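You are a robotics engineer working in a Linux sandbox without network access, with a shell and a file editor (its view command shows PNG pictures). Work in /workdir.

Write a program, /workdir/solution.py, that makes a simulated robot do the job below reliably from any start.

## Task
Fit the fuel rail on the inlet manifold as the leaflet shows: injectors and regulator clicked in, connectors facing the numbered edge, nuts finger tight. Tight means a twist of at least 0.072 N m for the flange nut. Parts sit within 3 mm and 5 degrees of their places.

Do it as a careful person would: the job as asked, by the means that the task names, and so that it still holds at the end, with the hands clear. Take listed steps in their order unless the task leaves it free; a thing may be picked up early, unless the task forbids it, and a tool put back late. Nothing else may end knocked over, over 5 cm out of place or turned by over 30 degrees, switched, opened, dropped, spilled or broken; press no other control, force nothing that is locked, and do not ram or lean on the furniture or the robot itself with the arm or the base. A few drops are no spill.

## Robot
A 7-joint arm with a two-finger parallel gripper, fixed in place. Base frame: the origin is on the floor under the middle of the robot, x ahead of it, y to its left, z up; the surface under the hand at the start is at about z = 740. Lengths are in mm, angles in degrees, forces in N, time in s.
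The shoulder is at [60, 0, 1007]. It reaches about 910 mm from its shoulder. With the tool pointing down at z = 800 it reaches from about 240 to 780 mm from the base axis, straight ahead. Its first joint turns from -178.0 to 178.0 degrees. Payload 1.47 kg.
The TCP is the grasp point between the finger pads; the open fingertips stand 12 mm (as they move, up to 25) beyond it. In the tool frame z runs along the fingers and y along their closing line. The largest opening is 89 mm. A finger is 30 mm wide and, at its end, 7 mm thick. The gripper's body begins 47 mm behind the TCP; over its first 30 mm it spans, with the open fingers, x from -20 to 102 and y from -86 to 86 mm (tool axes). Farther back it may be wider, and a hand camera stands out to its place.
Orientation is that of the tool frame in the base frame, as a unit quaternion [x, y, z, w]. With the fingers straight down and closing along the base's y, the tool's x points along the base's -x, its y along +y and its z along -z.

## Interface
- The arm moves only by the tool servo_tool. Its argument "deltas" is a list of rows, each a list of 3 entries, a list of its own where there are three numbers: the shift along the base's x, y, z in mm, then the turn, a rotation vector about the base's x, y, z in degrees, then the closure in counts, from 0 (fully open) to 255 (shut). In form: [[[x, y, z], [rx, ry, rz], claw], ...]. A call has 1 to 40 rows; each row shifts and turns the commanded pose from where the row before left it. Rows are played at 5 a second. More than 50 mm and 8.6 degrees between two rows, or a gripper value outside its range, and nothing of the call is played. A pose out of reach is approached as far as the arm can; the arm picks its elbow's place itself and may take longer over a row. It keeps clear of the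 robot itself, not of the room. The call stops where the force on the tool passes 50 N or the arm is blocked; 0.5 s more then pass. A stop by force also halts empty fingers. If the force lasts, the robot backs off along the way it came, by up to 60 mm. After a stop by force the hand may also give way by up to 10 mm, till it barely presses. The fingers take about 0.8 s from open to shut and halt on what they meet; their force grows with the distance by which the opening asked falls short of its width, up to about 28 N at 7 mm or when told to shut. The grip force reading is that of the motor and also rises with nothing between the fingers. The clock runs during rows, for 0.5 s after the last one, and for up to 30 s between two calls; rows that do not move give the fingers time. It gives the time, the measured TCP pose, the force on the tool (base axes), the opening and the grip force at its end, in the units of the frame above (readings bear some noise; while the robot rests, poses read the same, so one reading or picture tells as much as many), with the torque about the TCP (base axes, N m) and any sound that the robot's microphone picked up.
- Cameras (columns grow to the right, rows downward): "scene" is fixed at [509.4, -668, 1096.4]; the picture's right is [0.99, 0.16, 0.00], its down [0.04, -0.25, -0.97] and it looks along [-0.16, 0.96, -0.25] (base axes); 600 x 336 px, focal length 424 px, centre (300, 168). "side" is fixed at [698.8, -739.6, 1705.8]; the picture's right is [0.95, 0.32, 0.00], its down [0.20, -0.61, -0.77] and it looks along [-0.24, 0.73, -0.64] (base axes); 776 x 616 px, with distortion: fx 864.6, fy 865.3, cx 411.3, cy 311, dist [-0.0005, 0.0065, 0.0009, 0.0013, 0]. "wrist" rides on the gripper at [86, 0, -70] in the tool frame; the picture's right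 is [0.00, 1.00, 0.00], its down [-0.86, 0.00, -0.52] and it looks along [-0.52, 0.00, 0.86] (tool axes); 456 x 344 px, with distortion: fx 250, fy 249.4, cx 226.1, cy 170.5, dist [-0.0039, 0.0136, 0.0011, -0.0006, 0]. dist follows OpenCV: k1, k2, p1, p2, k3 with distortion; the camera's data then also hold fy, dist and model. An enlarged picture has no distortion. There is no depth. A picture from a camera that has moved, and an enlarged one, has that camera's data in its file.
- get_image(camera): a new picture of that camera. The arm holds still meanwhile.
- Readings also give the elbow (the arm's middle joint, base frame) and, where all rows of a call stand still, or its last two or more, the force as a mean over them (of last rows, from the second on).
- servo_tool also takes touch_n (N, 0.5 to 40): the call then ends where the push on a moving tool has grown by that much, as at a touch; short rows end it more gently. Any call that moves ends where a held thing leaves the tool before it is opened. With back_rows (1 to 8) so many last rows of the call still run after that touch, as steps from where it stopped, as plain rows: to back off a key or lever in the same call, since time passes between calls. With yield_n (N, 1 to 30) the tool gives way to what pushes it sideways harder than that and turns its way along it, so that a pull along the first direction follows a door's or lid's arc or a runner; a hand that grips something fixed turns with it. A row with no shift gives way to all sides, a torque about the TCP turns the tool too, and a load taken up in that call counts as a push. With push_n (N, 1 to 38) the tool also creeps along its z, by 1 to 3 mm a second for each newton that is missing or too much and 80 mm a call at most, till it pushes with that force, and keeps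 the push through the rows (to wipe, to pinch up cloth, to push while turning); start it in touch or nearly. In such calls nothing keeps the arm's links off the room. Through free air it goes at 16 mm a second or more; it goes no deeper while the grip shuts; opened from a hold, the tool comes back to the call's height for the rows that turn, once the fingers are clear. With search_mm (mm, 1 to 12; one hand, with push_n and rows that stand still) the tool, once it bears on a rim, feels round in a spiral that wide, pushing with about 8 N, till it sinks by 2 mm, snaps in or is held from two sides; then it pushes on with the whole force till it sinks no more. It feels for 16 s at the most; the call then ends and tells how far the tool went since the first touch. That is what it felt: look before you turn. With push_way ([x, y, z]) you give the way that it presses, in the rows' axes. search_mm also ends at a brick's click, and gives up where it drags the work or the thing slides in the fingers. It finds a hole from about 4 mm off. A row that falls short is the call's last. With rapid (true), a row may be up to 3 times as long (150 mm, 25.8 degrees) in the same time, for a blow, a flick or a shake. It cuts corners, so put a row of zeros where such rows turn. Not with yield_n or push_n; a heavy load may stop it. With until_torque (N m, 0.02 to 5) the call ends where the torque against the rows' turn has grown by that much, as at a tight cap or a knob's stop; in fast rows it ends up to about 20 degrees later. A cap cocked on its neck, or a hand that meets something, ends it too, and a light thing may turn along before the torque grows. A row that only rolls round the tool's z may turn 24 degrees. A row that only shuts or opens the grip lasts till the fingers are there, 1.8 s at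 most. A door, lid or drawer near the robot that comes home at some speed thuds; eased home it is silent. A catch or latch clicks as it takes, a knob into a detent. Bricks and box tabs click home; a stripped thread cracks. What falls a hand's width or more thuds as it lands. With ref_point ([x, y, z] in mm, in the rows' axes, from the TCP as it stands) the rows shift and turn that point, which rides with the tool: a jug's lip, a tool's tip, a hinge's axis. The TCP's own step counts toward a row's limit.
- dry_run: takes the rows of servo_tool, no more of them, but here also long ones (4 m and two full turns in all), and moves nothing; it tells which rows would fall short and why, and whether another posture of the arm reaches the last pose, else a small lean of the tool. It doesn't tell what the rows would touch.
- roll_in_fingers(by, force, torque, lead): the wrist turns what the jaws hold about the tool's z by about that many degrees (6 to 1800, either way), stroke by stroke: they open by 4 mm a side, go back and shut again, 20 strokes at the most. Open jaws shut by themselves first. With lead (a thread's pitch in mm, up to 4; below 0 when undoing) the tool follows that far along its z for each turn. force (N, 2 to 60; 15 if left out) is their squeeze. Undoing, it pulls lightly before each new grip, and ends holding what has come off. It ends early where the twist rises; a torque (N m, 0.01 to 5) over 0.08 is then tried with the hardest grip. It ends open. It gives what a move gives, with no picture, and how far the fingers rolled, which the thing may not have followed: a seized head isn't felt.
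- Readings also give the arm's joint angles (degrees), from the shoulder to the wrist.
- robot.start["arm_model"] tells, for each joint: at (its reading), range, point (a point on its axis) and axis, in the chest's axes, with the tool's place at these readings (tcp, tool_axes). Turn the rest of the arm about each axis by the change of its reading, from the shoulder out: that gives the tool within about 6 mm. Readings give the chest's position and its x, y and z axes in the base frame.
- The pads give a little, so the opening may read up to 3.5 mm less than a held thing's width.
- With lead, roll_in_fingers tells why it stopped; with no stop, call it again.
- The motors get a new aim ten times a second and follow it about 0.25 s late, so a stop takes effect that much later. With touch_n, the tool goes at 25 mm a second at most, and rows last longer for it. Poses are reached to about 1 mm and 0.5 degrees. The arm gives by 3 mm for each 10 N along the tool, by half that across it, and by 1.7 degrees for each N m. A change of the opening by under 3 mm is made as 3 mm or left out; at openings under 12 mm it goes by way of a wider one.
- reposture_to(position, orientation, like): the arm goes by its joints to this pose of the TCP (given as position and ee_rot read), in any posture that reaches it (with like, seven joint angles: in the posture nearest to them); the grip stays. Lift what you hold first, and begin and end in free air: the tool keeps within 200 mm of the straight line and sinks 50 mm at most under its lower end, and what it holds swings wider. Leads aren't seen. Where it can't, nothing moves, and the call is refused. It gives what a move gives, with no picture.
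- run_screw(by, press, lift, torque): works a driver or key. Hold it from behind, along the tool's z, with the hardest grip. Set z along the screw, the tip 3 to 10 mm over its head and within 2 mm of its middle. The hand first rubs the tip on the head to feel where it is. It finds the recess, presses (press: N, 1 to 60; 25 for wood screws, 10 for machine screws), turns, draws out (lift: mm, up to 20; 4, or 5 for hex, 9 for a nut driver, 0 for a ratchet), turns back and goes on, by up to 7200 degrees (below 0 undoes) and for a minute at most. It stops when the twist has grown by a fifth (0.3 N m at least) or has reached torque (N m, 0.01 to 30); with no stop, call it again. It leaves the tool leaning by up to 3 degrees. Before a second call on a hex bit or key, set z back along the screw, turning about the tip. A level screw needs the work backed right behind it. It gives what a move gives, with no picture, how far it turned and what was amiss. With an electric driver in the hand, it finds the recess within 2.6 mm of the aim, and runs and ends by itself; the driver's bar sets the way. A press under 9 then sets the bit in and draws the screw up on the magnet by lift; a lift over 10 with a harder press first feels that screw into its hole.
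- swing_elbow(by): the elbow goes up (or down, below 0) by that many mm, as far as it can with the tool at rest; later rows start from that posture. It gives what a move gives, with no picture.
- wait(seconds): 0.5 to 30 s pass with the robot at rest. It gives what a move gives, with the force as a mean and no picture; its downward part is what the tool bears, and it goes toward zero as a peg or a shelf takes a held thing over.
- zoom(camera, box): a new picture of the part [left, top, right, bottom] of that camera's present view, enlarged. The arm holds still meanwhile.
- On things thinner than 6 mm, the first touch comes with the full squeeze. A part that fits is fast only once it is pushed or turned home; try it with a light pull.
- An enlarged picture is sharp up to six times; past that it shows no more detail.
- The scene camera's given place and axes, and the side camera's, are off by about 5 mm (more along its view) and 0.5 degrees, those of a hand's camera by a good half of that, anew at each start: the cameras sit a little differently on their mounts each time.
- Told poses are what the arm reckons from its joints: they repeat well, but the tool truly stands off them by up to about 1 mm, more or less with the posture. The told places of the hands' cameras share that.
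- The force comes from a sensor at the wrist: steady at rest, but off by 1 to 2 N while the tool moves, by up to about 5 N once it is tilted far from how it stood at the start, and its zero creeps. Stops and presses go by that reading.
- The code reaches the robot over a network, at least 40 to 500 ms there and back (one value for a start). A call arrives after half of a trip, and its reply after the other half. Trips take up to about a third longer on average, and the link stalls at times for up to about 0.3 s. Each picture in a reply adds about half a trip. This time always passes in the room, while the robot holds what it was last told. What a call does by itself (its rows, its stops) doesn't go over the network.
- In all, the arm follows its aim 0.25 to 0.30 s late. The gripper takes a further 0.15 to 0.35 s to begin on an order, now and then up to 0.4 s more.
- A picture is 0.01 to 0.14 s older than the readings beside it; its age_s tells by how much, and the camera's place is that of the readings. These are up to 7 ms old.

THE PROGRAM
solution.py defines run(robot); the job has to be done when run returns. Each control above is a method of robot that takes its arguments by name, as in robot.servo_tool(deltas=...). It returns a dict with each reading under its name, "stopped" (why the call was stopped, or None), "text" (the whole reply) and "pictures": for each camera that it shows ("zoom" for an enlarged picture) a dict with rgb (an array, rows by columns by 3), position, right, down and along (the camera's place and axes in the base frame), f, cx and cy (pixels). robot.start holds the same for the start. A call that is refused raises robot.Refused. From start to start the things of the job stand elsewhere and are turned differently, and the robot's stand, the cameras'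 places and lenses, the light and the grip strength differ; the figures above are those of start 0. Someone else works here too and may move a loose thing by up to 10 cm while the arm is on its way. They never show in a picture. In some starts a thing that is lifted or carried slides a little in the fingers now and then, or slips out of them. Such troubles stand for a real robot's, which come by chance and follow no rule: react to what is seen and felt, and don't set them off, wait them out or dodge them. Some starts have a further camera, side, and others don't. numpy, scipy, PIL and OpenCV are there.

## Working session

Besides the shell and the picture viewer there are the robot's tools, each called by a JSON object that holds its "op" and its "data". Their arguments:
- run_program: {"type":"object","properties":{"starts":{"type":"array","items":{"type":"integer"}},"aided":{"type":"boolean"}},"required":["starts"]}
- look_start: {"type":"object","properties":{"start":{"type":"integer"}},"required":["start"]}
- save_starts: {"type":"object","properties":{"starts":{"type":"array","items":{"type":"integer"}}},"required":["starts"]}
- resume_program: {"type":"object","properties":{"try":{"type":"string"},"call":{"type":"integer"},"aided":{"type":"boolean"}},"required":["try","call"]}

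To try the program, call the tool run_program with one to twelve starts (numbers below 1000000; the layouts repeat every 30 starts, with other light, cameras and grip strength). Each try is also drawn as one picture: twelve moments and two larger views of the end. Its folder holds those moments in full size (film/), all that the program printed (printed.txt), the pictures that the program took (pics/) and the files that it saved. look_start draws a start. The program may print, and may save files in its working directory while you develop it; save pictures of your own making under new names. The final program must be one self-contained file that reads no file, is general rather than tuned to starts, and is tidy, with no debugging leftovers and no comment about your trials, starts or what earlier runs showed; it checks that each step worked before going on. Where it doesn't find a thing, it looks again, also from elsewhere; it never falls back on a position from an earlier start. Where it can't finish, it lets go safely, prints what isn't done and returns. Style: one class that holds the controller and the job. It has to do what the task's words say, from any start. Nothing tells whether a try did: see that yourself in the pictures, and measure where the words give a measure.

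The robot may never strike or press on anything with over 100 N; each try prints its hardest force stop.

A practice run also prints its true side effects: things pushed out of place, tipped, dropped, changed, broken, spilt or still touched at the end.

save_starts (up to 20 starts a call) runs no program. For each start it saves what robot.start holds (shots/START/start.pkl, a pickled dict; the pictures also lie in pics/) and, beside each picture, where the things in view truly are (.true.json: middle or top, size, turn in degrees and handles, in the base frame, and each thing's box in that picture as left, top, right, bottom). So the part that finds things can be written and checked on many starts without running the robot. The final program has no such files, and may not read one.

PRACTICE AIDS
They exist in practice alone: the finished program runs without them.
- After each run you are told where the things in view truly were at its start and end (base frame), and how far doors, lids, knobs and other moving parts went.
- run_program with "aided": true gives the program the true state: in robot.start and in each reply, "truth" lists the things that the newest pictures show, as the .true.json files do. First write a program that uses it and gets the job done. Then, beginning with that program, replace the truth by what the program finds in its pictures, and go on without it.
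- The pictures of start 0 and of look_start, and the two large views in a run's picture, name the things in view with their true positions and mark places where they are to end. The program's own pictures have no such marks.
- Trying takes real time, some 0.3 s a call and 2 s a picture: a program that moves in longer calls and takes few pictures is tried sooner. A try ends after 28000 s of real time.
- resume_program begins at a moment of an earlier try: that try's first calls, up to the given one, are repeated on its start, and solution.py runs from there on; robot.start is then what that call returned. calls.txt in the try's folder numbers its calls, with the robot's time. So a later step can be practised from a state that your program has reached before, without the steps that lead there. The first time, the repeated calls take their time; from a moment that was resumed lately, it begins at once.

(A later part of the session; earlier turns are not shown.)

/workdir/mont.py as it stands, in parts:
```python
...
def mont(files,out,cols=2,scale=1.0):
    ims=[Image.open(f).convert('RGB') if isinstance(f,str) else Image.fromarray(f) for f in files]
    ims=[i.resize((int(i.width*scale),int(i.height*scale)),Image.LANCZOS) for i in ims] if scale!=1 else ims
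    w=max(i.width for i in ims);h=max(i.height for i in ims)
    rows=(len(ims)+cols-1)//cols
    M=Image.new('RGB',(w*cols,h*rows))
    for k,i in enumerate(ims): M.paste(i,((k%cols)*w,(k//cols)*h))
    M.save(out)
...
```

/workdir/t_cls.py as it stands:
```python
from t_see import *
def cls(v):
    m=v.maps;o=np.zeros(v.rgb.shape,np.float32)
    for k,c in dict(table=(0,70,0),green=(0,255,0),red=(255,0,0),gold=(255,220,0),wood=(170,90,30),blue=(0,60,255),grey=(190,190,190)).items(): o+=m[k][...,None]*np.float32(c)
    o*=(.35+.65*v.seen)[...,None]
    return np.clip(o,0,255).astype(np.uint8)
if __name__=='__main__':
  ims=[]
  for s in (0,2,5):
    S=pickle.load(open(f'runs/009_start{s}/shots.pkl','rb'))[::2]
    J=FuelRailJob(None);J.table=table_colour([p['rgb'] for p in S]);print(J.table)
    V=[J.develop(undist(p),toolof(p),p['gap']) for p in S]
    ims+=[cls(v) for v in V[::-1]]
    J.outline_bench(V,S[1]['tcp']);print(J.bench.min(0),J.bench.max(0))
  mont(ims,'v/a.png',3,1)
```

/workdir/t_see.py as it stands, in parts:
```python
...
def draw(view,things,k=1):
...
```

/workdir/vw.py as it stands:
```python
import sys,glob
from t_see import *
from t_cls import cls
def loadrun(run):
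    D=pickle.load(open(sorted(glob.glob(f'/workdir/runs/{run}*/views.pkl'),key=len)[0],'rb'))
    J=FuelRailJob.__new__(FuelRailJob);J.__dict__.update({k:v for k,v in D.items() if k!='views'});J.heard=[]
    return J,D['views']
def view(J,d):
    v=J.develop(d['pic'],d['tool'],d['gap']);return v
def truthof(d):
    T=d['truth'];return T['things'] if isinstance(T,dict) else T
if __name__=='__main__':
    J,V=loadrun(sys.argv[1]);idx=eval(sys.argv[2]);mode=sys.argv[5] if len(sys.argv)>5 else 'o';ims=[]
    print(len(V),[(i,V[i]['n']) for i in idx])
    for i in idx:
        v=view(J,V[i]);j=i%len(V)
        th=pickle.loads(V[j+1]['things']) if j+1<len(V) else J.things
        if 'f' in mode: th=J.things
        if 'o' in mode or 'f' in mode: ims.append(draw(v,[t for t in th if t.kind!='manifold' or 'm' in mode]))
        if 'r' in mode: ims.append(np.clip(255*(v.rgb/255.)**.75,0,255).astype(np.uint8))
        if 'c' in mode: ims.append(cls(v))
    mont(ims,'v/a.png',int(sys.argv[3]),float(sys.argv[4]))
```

{"op": "run_program", "data": {"starts": [0,3,7,12], "aided": true}}

```text
start 0: the program ran to its end; ended at 2422 s after 942 calls; force stops 0; side effects: none; picture: runs/021_start0/film.png
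truly, at the start (base frame, mm): fuel rail middle [358.0, 240.0, 762.0], turned -44.0 degrees; rail spacer middle [602.0, -80.0, 750.0], turned 108.0 degrees; rail spacer middle [595.0, 184.0, 750.0], turned 80.0 degrees; fuel injector middle [135.0, 405.0, 750.0], turned 24.0 degrees; fuel injector middle [214.0, 390.0, 750.0], turned 38.0 degrees; fuel injector middle [249.0, 525.0, 751.0], turned 129.0 degrees; fuel injector middle [106.0, 658.0, 750.0], turned -137.0 degrees; pressure regulator middle [499.0, 1.0, 761.0], turned 43.0 degrees; flange nut middle [205.0, 299.0, 745.0], turned -171.0 degrees; flange nut middle [526.0, 84.0, 745.0], turned -58.0 degrees; injector block middle [148.0, 559.0, 751.0], turned -45.0 degrees; fuel rail leaflet middle [585.0, 484.0, 873.0], turned -42.0 degrees
truly, at the end (base frame, mm): fuel rail middle [405.0, 354.0, 850.0], turned -45.0 degrees; rail spacer middle [495.0, 288.0, 843.0], turned 165.0 degrees; rail spacer middle [358.0, 423.0, 843.0], turned -142.0 degrees; fuel injector middle [364.0, 361.0, 806.0], turned -45.0 degrees; fuel injector middle [296.0, 429.0, 806.0], turned -45.0 degrees; fuel injector middle [432.0, 294.0, 806.0], turned -45.0 degrees; fuel injector middle [500.0, 226.0, 806.0], turned -44.0 degrees; pressure regulator middle [523.0, 215.0, 892.0], turned -73.0 degrees; flange nut middle [359.0, 424.0, 864.0], turned 50.0 degrees; flange nut middle [494.0, 288.0, 864.0], turned -171.0 degrees; fuel rail leaflet middle [585.0, 484.0, 873.0], turned -42.0 degrees; regulator block middle [692.0, 156.0, 751.0], turned -45.0 degrees
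AttributeError("'NoneType' object has no attribute
186 fingers met something beside part.; 224 fingers met something beside part.; 267 fingers met something beside part.; 353 fingers met something beside part.; 663 fingers missed nut.; 827 holes of regulator block are not in sight.; 872 holes of regulator block are not in sight.; 942 All parts are fitted.; real 1839 calls 942 pics 215 cpu 257

start 3: the program ran to its end; ended at 1513 s after 624 calls; force stops 0; side effects: none; picture: runs/021_start3/film.png
truly, at the start (base frame, mm): fuel rail middle [398.0, 122.0, 762.0], turned 100.0 degrees; rail spacer middle [531.0, -239.0, 750.0], turned -145.0 degrees; rail spacer middle [765.0, -118.0, 750.0], turned -178.0 degrees; fuel injector middle [604.0, 446.0, 750.0], turned 104.0 degrees; fuel injector middle [358.0, 483.0, 750.0], turned 67.0 degrees; fuel injector middle [398.0, 588.0, 750.0], turned 169.0 degrees; fuel injector middle [629.0, 493.0, 750.0], turned 118.0 degrees; pressure regulator middle [371.0, -151.0, 761.0], turned -47.0 degrees; flange nut middle [307.0, 41.0, 745.0], turned 21.0 degrees; flange nut middle [377.0, -215.0, 745.0], turned 62.0 degrees
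truly, at the end (base frame, mm): fuel rail middle [470.0, -109.0, 766.0], turned -35.0 degrees; rail spacer middle [531.0, -239.0, 750.0], turned -145.0 degrees; rail spacer middle [695.0, -108.0, 750.0], turned 177.0 degrees; fuel injector middle [513.0, 102.0, 806.0], turned -90.0 degrees; fuel injector middle [513.0, 294.0, 806.0], turned -90.0 degrees; fuel injector middle [482.0, 153.0, 755.0], turned 175.0 degrees; fuel injector middle [513.0, 198.0, 806.0], turned -90.0 degrees; pressure regulator middle [610.0, -172.0, 782.0], turned 40.0 degrees; flange nut middle [379.0, -382.0, 745.0], turned 148.0 degrees; flange nut middle [435.0, -288.0, 745.0], turned -145.0 degrees; injector block middle [494.0, 449.0, 751.0], turned -84.0 degrees
RuntimeError('the fingers missed the spacer')
AssertionError()
339 no injector can be taken.; 365 no injector can be taken.; 389 no injector can be taken.; 416 no injector can be taken.; 442 no injector can be taken.; 466 no injector can be taken.; 491 no injector can be taken.; 515 no injector can be taken.; 541 no injector can be taken.; 567 no injector can be taken.; 593 no injector can be taken.; 619 no injector can be taken.; 624 Not fitted: injector 4, spacer 1, spacer 2, ; real 1144 calls 624 pics 166 cpu 233

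start 7: the program ran to its end; ended at 5023 s after 1835 calls; force stops 0; side effects: none; picture: runs/021_start7/film.png
truly, at the start (base frame, mm): fuel rail middle [457.0, -62.0, 762.0], turned -100.0 degrees; rail spacer middle [672.0, -292.0, 750.0], turned 34.0 degrees; rail spacer middle [668.0, -240.0, 750.0], turned -82.0 degrees; fuel injector middle [622.0, 238.0, 750.0], turned 57.0 degrees; fuel injector middle [363.0, 204.0, 750.0], turned 89.0 degrees; fuel injector middle [386.0, 352.0, 750.0], turned -111.0 degrees; fuel injector middle [635.0, 185.0, 750.0], turned 16.0 degrees; pressure regulator middle [476.0, -325.0, 761.0], turned 28.0 degrees; flange nut middle [435.0, -331.0, 745.0], turned -166.0 degrees; flange nut middle [551.0, -453.0, 745.0], turned -37.0 degrees; fuel rail leaflet middle [827.0, 34.0, 873.0], turned -94.0 degrees; injector block middle [500.0, 290.0, 751.0], turned -90.0 degrees
truly, at the end (base frame, mm): fuel rail middle [537.0, -36.0, 850.0], turned -90.0 degrees; rail spacer middle [552.0, -146.0, 843.0], turned 128.0 degrees; rail spacer middle [552.0, 46.0, 843.0], turned 155.0 degrees; fuel injector middle [513.0, -2.0, 806.0], turned -89.0 degrees; fuel injector middle [513.0, 94.0, 806.0], turned -90.0 degrees; fuel injector middle [513.0, -194.0, 806.0], turned -90.0 degrees; fuel injector middle [513.0, -98.0, 806.0], turned -89.0 degrees; pressure regulator middle [521.0, -218.0, 892.0], turned -115.0 degrees; flange nut middle [553.0, 46.0, 864.0], turned -165.0 degrees; flange nut middle [553.0, -146.0, 864.0], turned -63.0 degrees; regulator block middle [602.0, -400.0, 751.0], turned -102.0 degrees
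261 injector slipped.; 481 spacer is not where it was seen.; 548 no spacer can be taken.; 613 no spacer can be taken.; 684 no spacer can be taken.; 750 no spacer can be taken.; 855 no spacer can be taken.; 916 no spacer can be taken.; 1108 nut does not come to lie where it can be tak; 1236 no nut can be taken.; 1285 no nut can be taken.; 1332 no nut can be taken.; 1383 no nut can be taken.; 1462 nut slipped.; 1565 regulator is not in its place.; 1602 holes of regulator block are not in sight.; 1640 fingers missed regulator.; 1685 regulator does not stand in its block.; 1729 holes of regulator block are not in sight.; 1766 regulator slipped.; 1835 All parts are fitted.; real 3715 calls 1835 pics 482 cpu 879

start 12: the program ran to its end; ended at 2759 s after 1221 calls; force stops 0; side effects: none; picture: runs/021_start12/film.png
truly, at the start (base frame, mm): fuel rail middle [352.0, -33.0, 762.0], turned -89.0 degrees; rail spacer middle [286.0, -239.0, 750.0], turned 129.0 degrees; rail spacer middle [419.0, -111.0, 750.0], turned 43.0 degrees; fuel injector middle [380.0, 8.0, 750.0], turned -6.0 degrees; fuel injector middle [259.0, 108.0, 750.0], turned 118.0 degrees; fuel injector middle [366.0, 370.0, 750.0], turned -21.0 degrees; fuel injector middle [500.0, 411.0, 750.0], turned -7.0 degrees; pressure regulator middle [442.0, -335.0, 761.0], turned -124.0 degrees; flange nut middle [313.0, -348.0, 745.0], turned 156.0 degrees; flange nut middle [577.0, -419.0, 745.0], turned -69.0 degrees; regulator block middle [526.0, -333.0, 751.0], turned -66.0 degrees
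truly, at the end (base frame, mm): fuel rail middle [513.0, -421.0, 762.0], turned 161.0 degrees; rail spacer middle [268.0, -464.0, 749.0], turned -19.0 degrees; rail spacer middle [503.0, 47.0, 843.0], turned -156.0 degrees; fuel injector middle [463.0, -2.0, 805.0], turned -90.0 degrees; fuel injector middle [463.0, -98.0, 806.0], turned -90.0 degrees; fuel injector middle [463.0, -194.0, 806.0], turned -90.0 degrees; fuel injector middle [463.0, 94.0, 806.0], turned -89.0 degrees; pressure regulator middle [526.0, -336.0, 782.0], turned -79.0 degrees; flange nut middle [377.0, -484.0, 745.0], turned -3.0 degrees; flange nut middle [312.0, -323.0, 745.0], turned -105.0 degrees; fuel rail leaflet middle [781.0, -52.0, 873.0], turned -81.0 degrees; injector block middle [450.0, 292.0, 751.0], turned -89.0 degrees
297 fingers met something beside part.; 341 fingers met something beside part.; 453 spacer is not where it was seen.; 556 no spacer can be taken.; 616 no spacer can be taken.; 682 no spacer can be taken.; 740 no spacer can be taken.; 796 no place to look from.; 857 no spacer can be taken.; 924 no spacer can be taken.; 984 no spacer can be taken.; 1048 no spacer can be taken.; 1106 no place to look from.; 1151 no place to look from.; 1215 no spacer can be taken.; 1221 Not fitted: spacer 2, rail, nut 1, nut 2, re; real 2323 calls 1221 pics 358 cpu 802
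```

```bash
cd /workdir && cat > lg.sh <<'E'
#!/bin/bash
# lg.sh RUN from to [width]
awk -v a=$2 -v b=$3 '/^\[/{n=substr($1,2)+0} n>=a&&n<=b' runs/$1/log.txt | grep -v "^  \|^Traceback\|^$" | sed 's/ [0-9]*s\]/]/; s/\.0\b//g; s/, /,/g; s/ m0.00 s1.00//; s/stopped in row//' | cut -c1-${4:-170}
E
chmod +x lg.sh; ./lg.sh 021_start0 160 360 | grep -v "ins \|press\|pull\|off\|standing"; echo; ./lg.sh 021_start0 480 700
```

```text
[166] examine True injector@[220.1,395.1,750.5] ax[0.62,-0.78,0] yaw38.3 m0.83 s0.89 T[-0.2,-0.4,0.4] y38 t90
[166]   plan 22.1 False
[171] take injector gap 37.5 w 37.4 cost 20.4 z [-0.46,0.61,-0.64] err [0.2,0.1,-0.8]
[186] Trying again: the fingers met something beside the part.
[205] survey inj0 reg1 rai2 reg10 inj1 inj1 inj10(40) nut1 nut1 spa1 spa3 nut153(22) spa915(22) nut887(24)
[205] >> fit_injector [-144.8,0,45]
[207] find_ring [0.8,-0.6,0]
[224] Trying again: the fingers met something beside the part.
[243] survey inj0 reg1 rai2 reg2 inj1 inj1 inj4(40) nut1 nut2 spa6 spa2 nut888(14) spa682(21) nut902(21)
[243] >> fit_injector [-144.8,0,45]
[245] find_ring [0.6,-0.7,0]
[267] Trying again: the fingers met something beside the part.
[287] survey inj1 reg1 rai2 reg5(40) inj1 inj2 inj4 nut0 nut2 spa1 spa2 spa549(15) spa180(19) spa591(22)
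[287] >> fit_injector [-144.8,0,45]
[289] find_ring [0.5,-0.6,0]
[308] take injector gap 13.5 w 12 cost 19.4 z [0,-0,-1] err [0.5,0.4,-1.1]
[312]    !  snap [] [301.5,434.9,844.4] F [-1.5,-3.2,20.1] gap 13.5
[322] >> fit_injector [-48.2,0,45]
[325] find_ring [0,0.3,0]
[334] examine True injector@[127.5,402.1,750.5] ax[0.4,-0.91,-0] yaw23.8 m0.81 s0.88 T[0.5,-0.2,0.2] y24 t90
[334]   plan 24.8 False
[339] take injector gap 37.5 w 37.4 cost 23 z [-0.31,0.7,-0.64] err [0.5,-0.2,0.4]
[353] Trying again: the fingers met something beside the part.

[484] put_down [0.8,0.7,1.5]
[490] examine True injector@[175.5,404.7,750.5] ax[0.94,-0.33,0] yaw70.6 m0.00 s0.89 T[-0,0.1,0.1] y71 t90
[490]   plan 21.7 False
[495] take injector gap 37.5 w 37.4 cost 13.4 z [-0.47,0.17,-0.87] err [0.2,-0.1,0]
[498]   ins [0.6 0.3 0.5] [ 0.2 -0.  -0. ] [1.3,-0.8,-0.7]
[507] standing injector@[108.9,560.1,782.9] ax[0,0,1] yaw14 m0.00 s0.88 T[0.3,-0.7,0.1] y14 t0
[512] take injector gap 21.6 w 21 cost 2.3 z [-0,-0,-1] err [0.8,0.6,0.9]
[515]   ins [1.  0.  6.2] [ 0.   0.3 -0. ] [1.5,-0.6,-1.2]
[516]   ins [ 1.   0.3 -0.1] [ 0.1  0.  -0.2] [0.6,-1.5,5.1]
[517]    !  snap [] [505.8,231.9,819.1] F [-2.2,-3,21.8] gap 21.3
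[517]   press True [-0.4  0.4 -1.1] [ 0.1 -0.2 -0. ] [-2.2,-3,21.8] [0.13,0.29,0.06]
[519]   pull True [0. 0. 0.] [1.4,-0.8,-1.4]
[526] standing injector@[505.3,231.3,805.9] ax[0,0,1] yaw-43.9 m0.00 s0.87 T[-0,0.2,0.1] y-44 t0
[526]   off [0.3 0.4 0. ] -1.1
[526] >> fit_spacer [-96.5,32.2,133.5]
[531] spacer_on False
[533] find_ring [0.3,-0.4,0]
[540] examine True spacer@[638.8,21.7,749.5] ax[0.32,0.95,0] yaw73.4 T[1.2,-0.7,-0.5] y177 t90
[540]   plan 53.8 True
[545] take spacer gap 17.6 w 19 cost 12.5 z [-0.12,-0.35,-0.93] err [0.7,-0.4,1.3]
[550] put_down [-0.1,0.2,-2.2]
[555] examine True spacer@[678.4,23.3,750] ax[0,0,1] yaw0 T[0.6,-0.3,0] y159 t180
[555]   plan 3.1 False
[560] take spacer gap 17.6 w 19 cost 1.6 z [0,0,-1] err [-0.9,-0.4,0.4]
[563]   ins [-0.1 -0.1 -1. ] [-0.2 -0.1 -0.1] [0.8,-0.8,-0.2]
[570] spacer_on True
[570] >> fit_spacer [96.5,32.2,133.5]
[575] spacer_on False
[577] find_ring [-0.2,0.4,0]
[584] examine True spacer@[601.2,-80.5,750] ax[0,0,1] yaw0 T[0.8,0.5,0] y108 t0
[584]   plan 4.4 False
[590] take spacer gap 18.4 w 19 cost 2.8 z [0,0,-1] err [0.2,0.2,0.6]
[593]   ins [ 0.6  0.  -0.8] [0.1 0.  0.3] [1,-1,-0.1]
[600] spacer_on True
[600] >> fit_rail
[606] examine True rail@[334.6,171.3,761.9] ax[0,0,1] yaw-49.3 m0.76 s0.79 T[1.2,-0.8,0.1] y-49 t0
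[606]   plan 9.6 False
[611] take rail gap 22.7 w 22 cost 8.6 z [-0,0,-1] err [-0.2,0.3,0.2]
[614]   ins [ 0.3  0.5 -0.2] [-0.4 -0.1  0. ] [1.2,-1.6,-2.9]
[615]   press False [ 0.2  0.  -0.1] [ 0.3 -0.1  0. ] [-0.9,-3.2,11.6] [-0.17,0.08,0.03]
[628]   rail 0.9 [[-0.6,-0.1,-1],[-0.6,0,-0.8]]
[628] >> fit_nut [-96.5,32.2,133.5]
[633]   nut 0.95 -0.04 [-1.1  2.7  3.1]
[635] find_ring [0.2,-0.9,0]
[640] examine True nut@[639.1,-176.7,745] ax[0,-0,-1] yaw0 T[0.9,-0.3,0] y-75 t180
[640]   plan 74.9 True
[645] take nut gap 14.9 w 16.4 cost 90.7 z [-0.47,-0.47,-0.74] err [0,0.2,0.2]
[650] put_down [0.3,-0.1,-2.7]
[657] examine True nut@[630.1,-118.6,747.7] ax[0.26,-0.96,-0.14] yaw104.9 T[0.9,-2.4,-2.7] y24 t0
[657]   plan 57.8 True
[663] Trying again: the fingers missed the nut.
[685] survey inj1 reg1 reg10 nut1 nut0 spa273(23) spa326(25) nut903(26)
[685] >> fit_nut [-96.5,32.2,133.5]
[690]   nut 0.95 -0.05 [2.3 2.5 3.3]
[692] find_ring [0.4,-0.8,0]
[697] examine True nut@[630.5,-121.9,745] ax[0,0,1] yaw0 T[0.5,-0.1,0] y14 t0
[697]   plan 8.8 False
```

```bash
cd /workdir && ./lg.sh 021_start0 171 190; python3 - <<'E'
from vw import *
from harness import r1
J,V=loadrun('021_start0')
for n,c in J.calls:
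    if 182<=n<=186 or 222<=n<=224: print(n,c['position'],c['contact_force'],c['finger_gap'],(c['stopped'] or '')[:50],c['joint angles'])
ims=[]
for i,d in enumerate(V):
    if 176<=d['n']<=186 or 648<d['n']<660:
        th=pickle.loads(V[i+1]['things']);ims.append(draw(view(J,d),[t for t in th if t.kind!='manifold']));print(i,d['n'])
mont(ims,'v/a.png',4,.8)
E
```

```text
[171] take injector gap 37.5 w 37.4 cost 20.4 z [-0.46,0.61,-0.64] err [0.2,0.1,-0.8]
[174]   ins [0.3 0.4 8.2] [-0.3  0.  -0.2] [-0.1,0.1,-1.2]
[175]   ins [0.4 1.1 0.3] [-1.2  0.4  0.2] [-0.3,1,6.8]
[182] standing injector@[149.7,518.9,782.9] ax[-0,-0,1] yaw-120.3 m0.00 s0.87 T[-0.1,0.2,0.1] y-121 t0
[186] Trying again: the fingers met something beside the part.
183 [190.8, 458.6, 903.6] [-0.3, -0.2, -0.2] 35.1  [58.9, 5.8, 15.6, 121.1, -2.0, 53.6, -4.3]
184 [149.8, 520.2, 835.6] [-0.1, -0.2, -0.2] 35.1  [72.7, 20.6, 8.1, 113.2, -4.1, 46.6, 113.1]
185 [149.3, 518.0, 818.2] [-0.3, -0.3, -0.4] 35.1  [75.1, 21.7, 5.4, 114.9, -2.9, 43.3, 112.7]
186 [149.8, 518.9, 806.9] [0.1, -0.2, 1.2] 35.1 stopped in row 7: the force on the tool changed by [75.1, 23.1, 5.3, 115.1, -3.1, 41.7, 112.8]
222 [150.2, 519.6, 836.4] [0.0, -0.3, -0.3] 35.1  [59.3, 21.7, 22.4, 113.3, -10.9, 47.0, -61.9]
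223 [149.1, 519.6, 818.1] [0.0, -0.4, -0.3] 35.1  [59.6, 23.6, 22.0, 114.1, -12.1, 44.5, -61.5]
224 [149.7, 519.3, 806.5] [0.0, -0.5, -0.2] 35.1 stopped in row 7: the force on the tool changed by [60.1, 24.8, 21.4, 114.6, -13.4, 42.8, -60.4]
39 180
40 182
150 655
151 657
```

View /workdir/v/a.png

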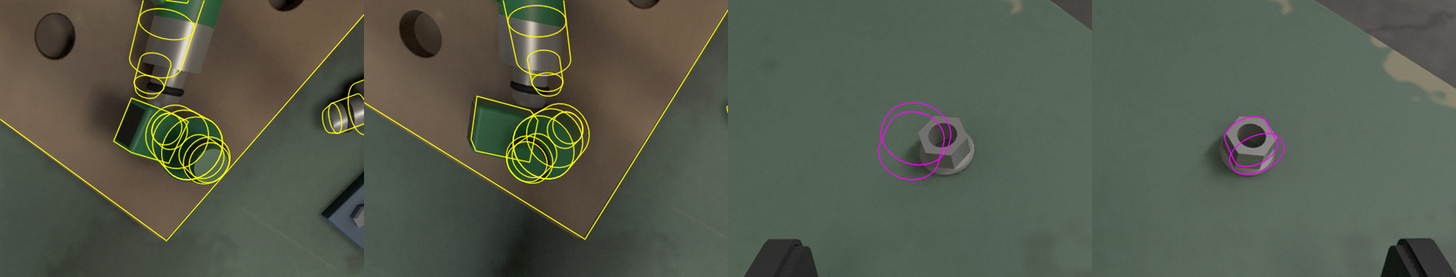

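```bash
cd /workdir && ./lg.sh 021_start3 325 392 | head -20; echo; ./lg.sh 021_start7 225 262 | head -12; ./lg.sh 021_start7 465 620 | grep -v "ins " | head -40
```

```text
[325]   ins [0.3 0.4 0.1] [0.2 0.6 0.4] [-1.3,0.1,5.7]
[326]    !  snap [] [520.6,102.3,819.4] F [-2.6,-0.3,19.8] gap 21.3
[326]   press True [-0.5 -0.7 -1. ] [ 0.1 -0.3 -0.1] [-2.6,-0.3,19.8] [-0.14,0.13,-0.06]
[328]   pull True [0. 0. 0.] [-0.1,0.8,-0.2]
[335] standing injector@[521.4,102.7,806] ax[-0,-0,1] yaw-89.3 m0.00 s0.84 T[-0.8,-0.6,-0] y-90 t0
[335]   off [0.2 0.1 0. ] -0.7
[335] >> fit_injector [144.8,0,45]
[337] find_ring [-0.1,0.2,0]
[339] Trying again: no injector can be taken.
[360] survey inj1 reg237(40) rai1 reg3 inj1 nut1 spa1 spa207 spa2 spa143(30) spa220(31) spa419(31)
[360] >> fit_injector [144.8,0,45]
[363] find_ring [0.3,0.4,0]
[365] Trying again: no injector can be taken.
[384] survey inj1 reg364(40) rai0 reg4 inj0 spa1 nut2 spa2 spa107 nut425(29) spa222(29) nut298(31)
[384] >> fit_injector [144.8,0,45]
[387] find_ring [0.2,0.6,0]
[389] Trying again: no injector can be taken.

[234] examine True injector@[617.4,232.9,750.5] ax[0.83,-0.55,-0] yaw56.4 m0.71 s0.87 T[0.3,-1.3,-0.3] y57 t90
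[234]   plan 56.5 True
[239] take injector gap 21.1 w 21 cost 12 z [-0.01,-0.02,-1] err [-0.4,0.3,0.2]
[245] put_down [-0.1,-0.2,3.5]
[252] examine True injector@[489.5,-389,750.6] ax[0.08,1,0] yaw175.3 m0.00 s0.93 T[0,0.3,0.4] y176 t90
[252]   plan 20.9 False
[258] take injector gap 37.7 w 37.4 cost 19.1 z [-0.03,-0.67,-0.74] err [0.1,0.7,1]
[261]    !  13: the held thing left the tool; the command thud [] [427,204.5,919.5] F [0.1,-0.1,0.2] gap 0
[261] Trying again: the injector slipped.
[469] standing injector@[521,-193.5,806] ax[0,0,1] yaw-89.7 m0.00 s0.86 T[-0.3,-0.5,0] y-90 t0
[469]   off [0.3 0.4 0. ] -0.3
[469] >> fit_spacer [-96.5,32.2,133.5]
[474] spacer_on False
[476] find_ring [-0.1,-1,0]
[481] examine False spacer@[361.7,-409.1,750] ax[0,0,1] yaw0 T[-0.7,-0.9,-1] y146 t90
[481] Trying again: the spacer is not where it was seen.
[501] survey inj1 reg0 rai2 reg5 nut1 spa281(18) spa221(18) spa380(31) spa239(31) spa253(31) spa237(31)
[501] >> fit_spacer [-96.5,32.2,133.5]
[506] spacer_on False
[508] find_ring [-0.4,-1.5,0]
[514] examine False spacer@[286.7,208.9,750] ax[0,0,1] yaw0 T[206.3,80.1,21] y-40 t90
[520] examine False spacer@[286.7,-637.1,750] ax[0,0,1] yaw0 T[74.3,227.1,-1] y146 t90
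[525] examine False spacer@[286.7,172.9,750] ax[0,0,1] yaw0 T[206.3,116.1,21] y-40 t90
[531] examine False spacer@[286.7,142.9,750] ax[0,0,1] yaw0 T[206.3,146.1,21] y-40 t90
[536] examine False spacer@[649.7,-656.6,750] ax[0,0,1] yaw0 T[-288.7,246.6,-1] y146 t90
[543] examine True nut@[414.4,461,745] ax[0,-0,-1] yaw0 T[0.6,0,0] y115 t180
[548] examine False spacer@[504.2,7.9,750] ax[0,0,1] yaw0 T[-11.2,281.1,21] y-40 t90
[548] Trying again: no spacer can be taken.
[568] survey inj1 reg0 rai3 reg4 nut2 spa207(26) spa315(31) spa256(31) spa70(31) spa187(36) spa218(38)
[568] >> fit_spacer [-96.5,32.2,133.5]
[573] spacer_on False
[575] find_ring [-0.1,-0.9,0]
[581] examine True nut@[372.5,-478.2,747.7] ax[0.07,0.99,-0.14] yaw-94.2 T[-0.5,-1.8,-1.7] y165 t90
[586] examine False spacer@[288.2,-164.6,750] ax[0,0,1] yaw0 T[72.8,-245.4,-1] y146 t90
[591] examine False spacer@[286.7,-205.1,750] ax[0,0,1] yaw0 T[74.3,-204.9,-1] y146 t90
[598] examine True nut@[414.7,461.3,745] ax[0,-0,-1] yaw0 T[0.3,-0.3,0] y115 t180
[603] examine True spacer@[587.4,125.3,749.5] ax[-0.22,0.98,0] yaw114.5 T[-94.4,163.7,21.5] y-40 t90
[608] examine True spacer@[584.9,-27.8,757.5] ax[0.01,1,-0] yaw-123 T[-91.9,316.8,13.5] y-40 t90
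[613] examine False spacer@[501.2,102.4,750] ax[0,0,1] yaw0 T[-8.2,186.6,21] y-40 t90
[613] Trying again: no spacer can be taken.
```

```bash
cd /workdir && ./lg.sh 021_start12 436 620 150| grep -v "ins " | head -50
```

```text
[441] standing injector@[470.7,-193.8,805.9] ax[0,0,1] yaw-90 m0.00 s0.86 T[-0,-0.2,0.1] y-90 t0
[441]   off [ 0.1 -0.4  0. ] 0
[441] >> fit_spacer [-96.5,32.2,133.5]
[446] spacer_on False
[448] find_ring [-0.4,-0.8,0]
[453] examine False spacer@[274.2,-465,750] ax[0,0,1] yaw0 T[0.8,4,-1] y-17 t90
[453] Trying again: the spacer is not where it was seen.
[474] survey inj1 reg528(40) rai1 reg6(40) nut1 nut1 spa1(15) spa205(24) spa269(28) nut323(28) spa7(28)
[474] >> fit_spacer [-96.5,32.2,133.5]
[480] spacer_on False
[482] find_ring [-0.4,-0.3,0]
[487] examine False spacer@[275.7,-454.5,750] ax[0,0,1] yaw0 T[-0.7,-6.5,-1] y-17 t90
[492] examine False spacer@[235.2,-259.5,750] ax[0,0,1] yaw0 T[39.8,-201.5,-1] y-17 t90
[497] examine True spacer@[500.3,-256.6,758] ax[0,0,1] yaw0 T[0.7,-0.4,0] y116 t0
[497]   plan 52.5 True
[502] take spacer gap 17.9 w 19 cost 7.2 z [0,0,-1] err [0.5,0.4,-0.5]
[507] put_down [0.6,-0.4,-0.1]
[512] examine True spacer@[303.4,-437,750] ax[0,0,1] yaw0 T[0.6,0,0] y145 t0
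[512]   plan 5.2 False
[517] take spacer gap 17.7 w 19 cost 3.7 z [0,0,-1] err [-0.1,-0.3,0.1]
[529] spacer_on True
[529] >> fit_spacer [96.5,32.2,133.5]
[534] spacer_on False
[536] find_ring [-0.4,0.4,0]
[541] examine True nut@[375.9,-483.2,745] ax[0,-0,-1] yaw0 T[1.1,-0.8,0] y-3 t180
[546] examine True nut@[311.1,-323.1,745] ax[0,-0,-1] yaw0 T[0.9,0.1,0] y-105 t180
[551] examine True spacer@[553.8,5,757.5] ax[1,-0.01,0] yaw9.5 T[-50.8,42,85.5] y-156 t0
[556] examine False nut@[539.7,-94.5,745] ax[0,0,1] yaw0 T[-227.7,-228.5,0] y-105 t180
[556] Trying again: no spacer can be taken.
[577] survey inj1 reg366(40) rai1 reg6(40) nut1 nut2 spa5(19) spa261(30) spa264(31) spa405(31)
[577] >> fit_spacer [96.5,32.2,133.5]
[582] spacer_on False
[584] find_ring [-0.2,0.1,0]
[589] examine False spacer@[263.7,-466.5,750] ax[0,0,1] yaw0 T[4.3,2.5,-1] y-19 t90
[595] examine False spacer@[623.7,-658.5,750] ax[0,0,1] yaw0 T[-355.7,194.5,-1] y-19 t90
[601] examine True nut@[375.9,-483.4,745] ax[0,-0,-1] yaw0 T[1.1,-0.6,0] y-3 t180
[606] examine True nut@[311,-323,745] ax[0,-0,-1] yaw0 T[1,0,0] y-105 t180
[611] examine False spacer@[557.7,-208.5,750] ax[0,0,1] yaw0 T[-54.7,255.5,93] y-156 t0
[616] examine True spacer@[554.9,-201.6,757.5] ax[1,0.05,0] yaw5.1 T[-51.9,248.6,85.5] y-156 t0
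[616] Trying again: no spacer can be taken.
```

```bash
cd /workdir; ls; wc -l job.py
```

```text
__pycache__
ba.py
c1.py
c2.py
cam.py
dev.py
dev_full.py
dev_mess.py
dev_mess2.py
dev_res.py
ed.py
g1.py
g2.py
g3.py
g4.py
harness.py
job.py
job_v1.py
job_v2.py
job_v3.py
kin.py
lay.py
lg.sh
m1.py
mont.py
pics
runs
sh.py
shots
solution.py
start0
t_cls.py
t_dim.py
t_fit.py
t_fit2.py
t_fit2x.py
t_fit3.py
t_ih.py
t_ih2.py
t_ih3.py
t_mess.py
t_mess2.py
t_mess3.py
t_mess4.py
t_mess5.py
t_mess6.py
t_pl.py
t_pl2.py
t_scan.py
t_see.py
t_sh.py
t_slip.py
t_sm.py
t_sm2.py
t_st.py
t_sv.py
t_tiny.py
t_tn.py
t_top.py
t_tr.py
t_ver.py
t_ver2.py
t_ver3.py
v
vw.py
1539 job.py
```

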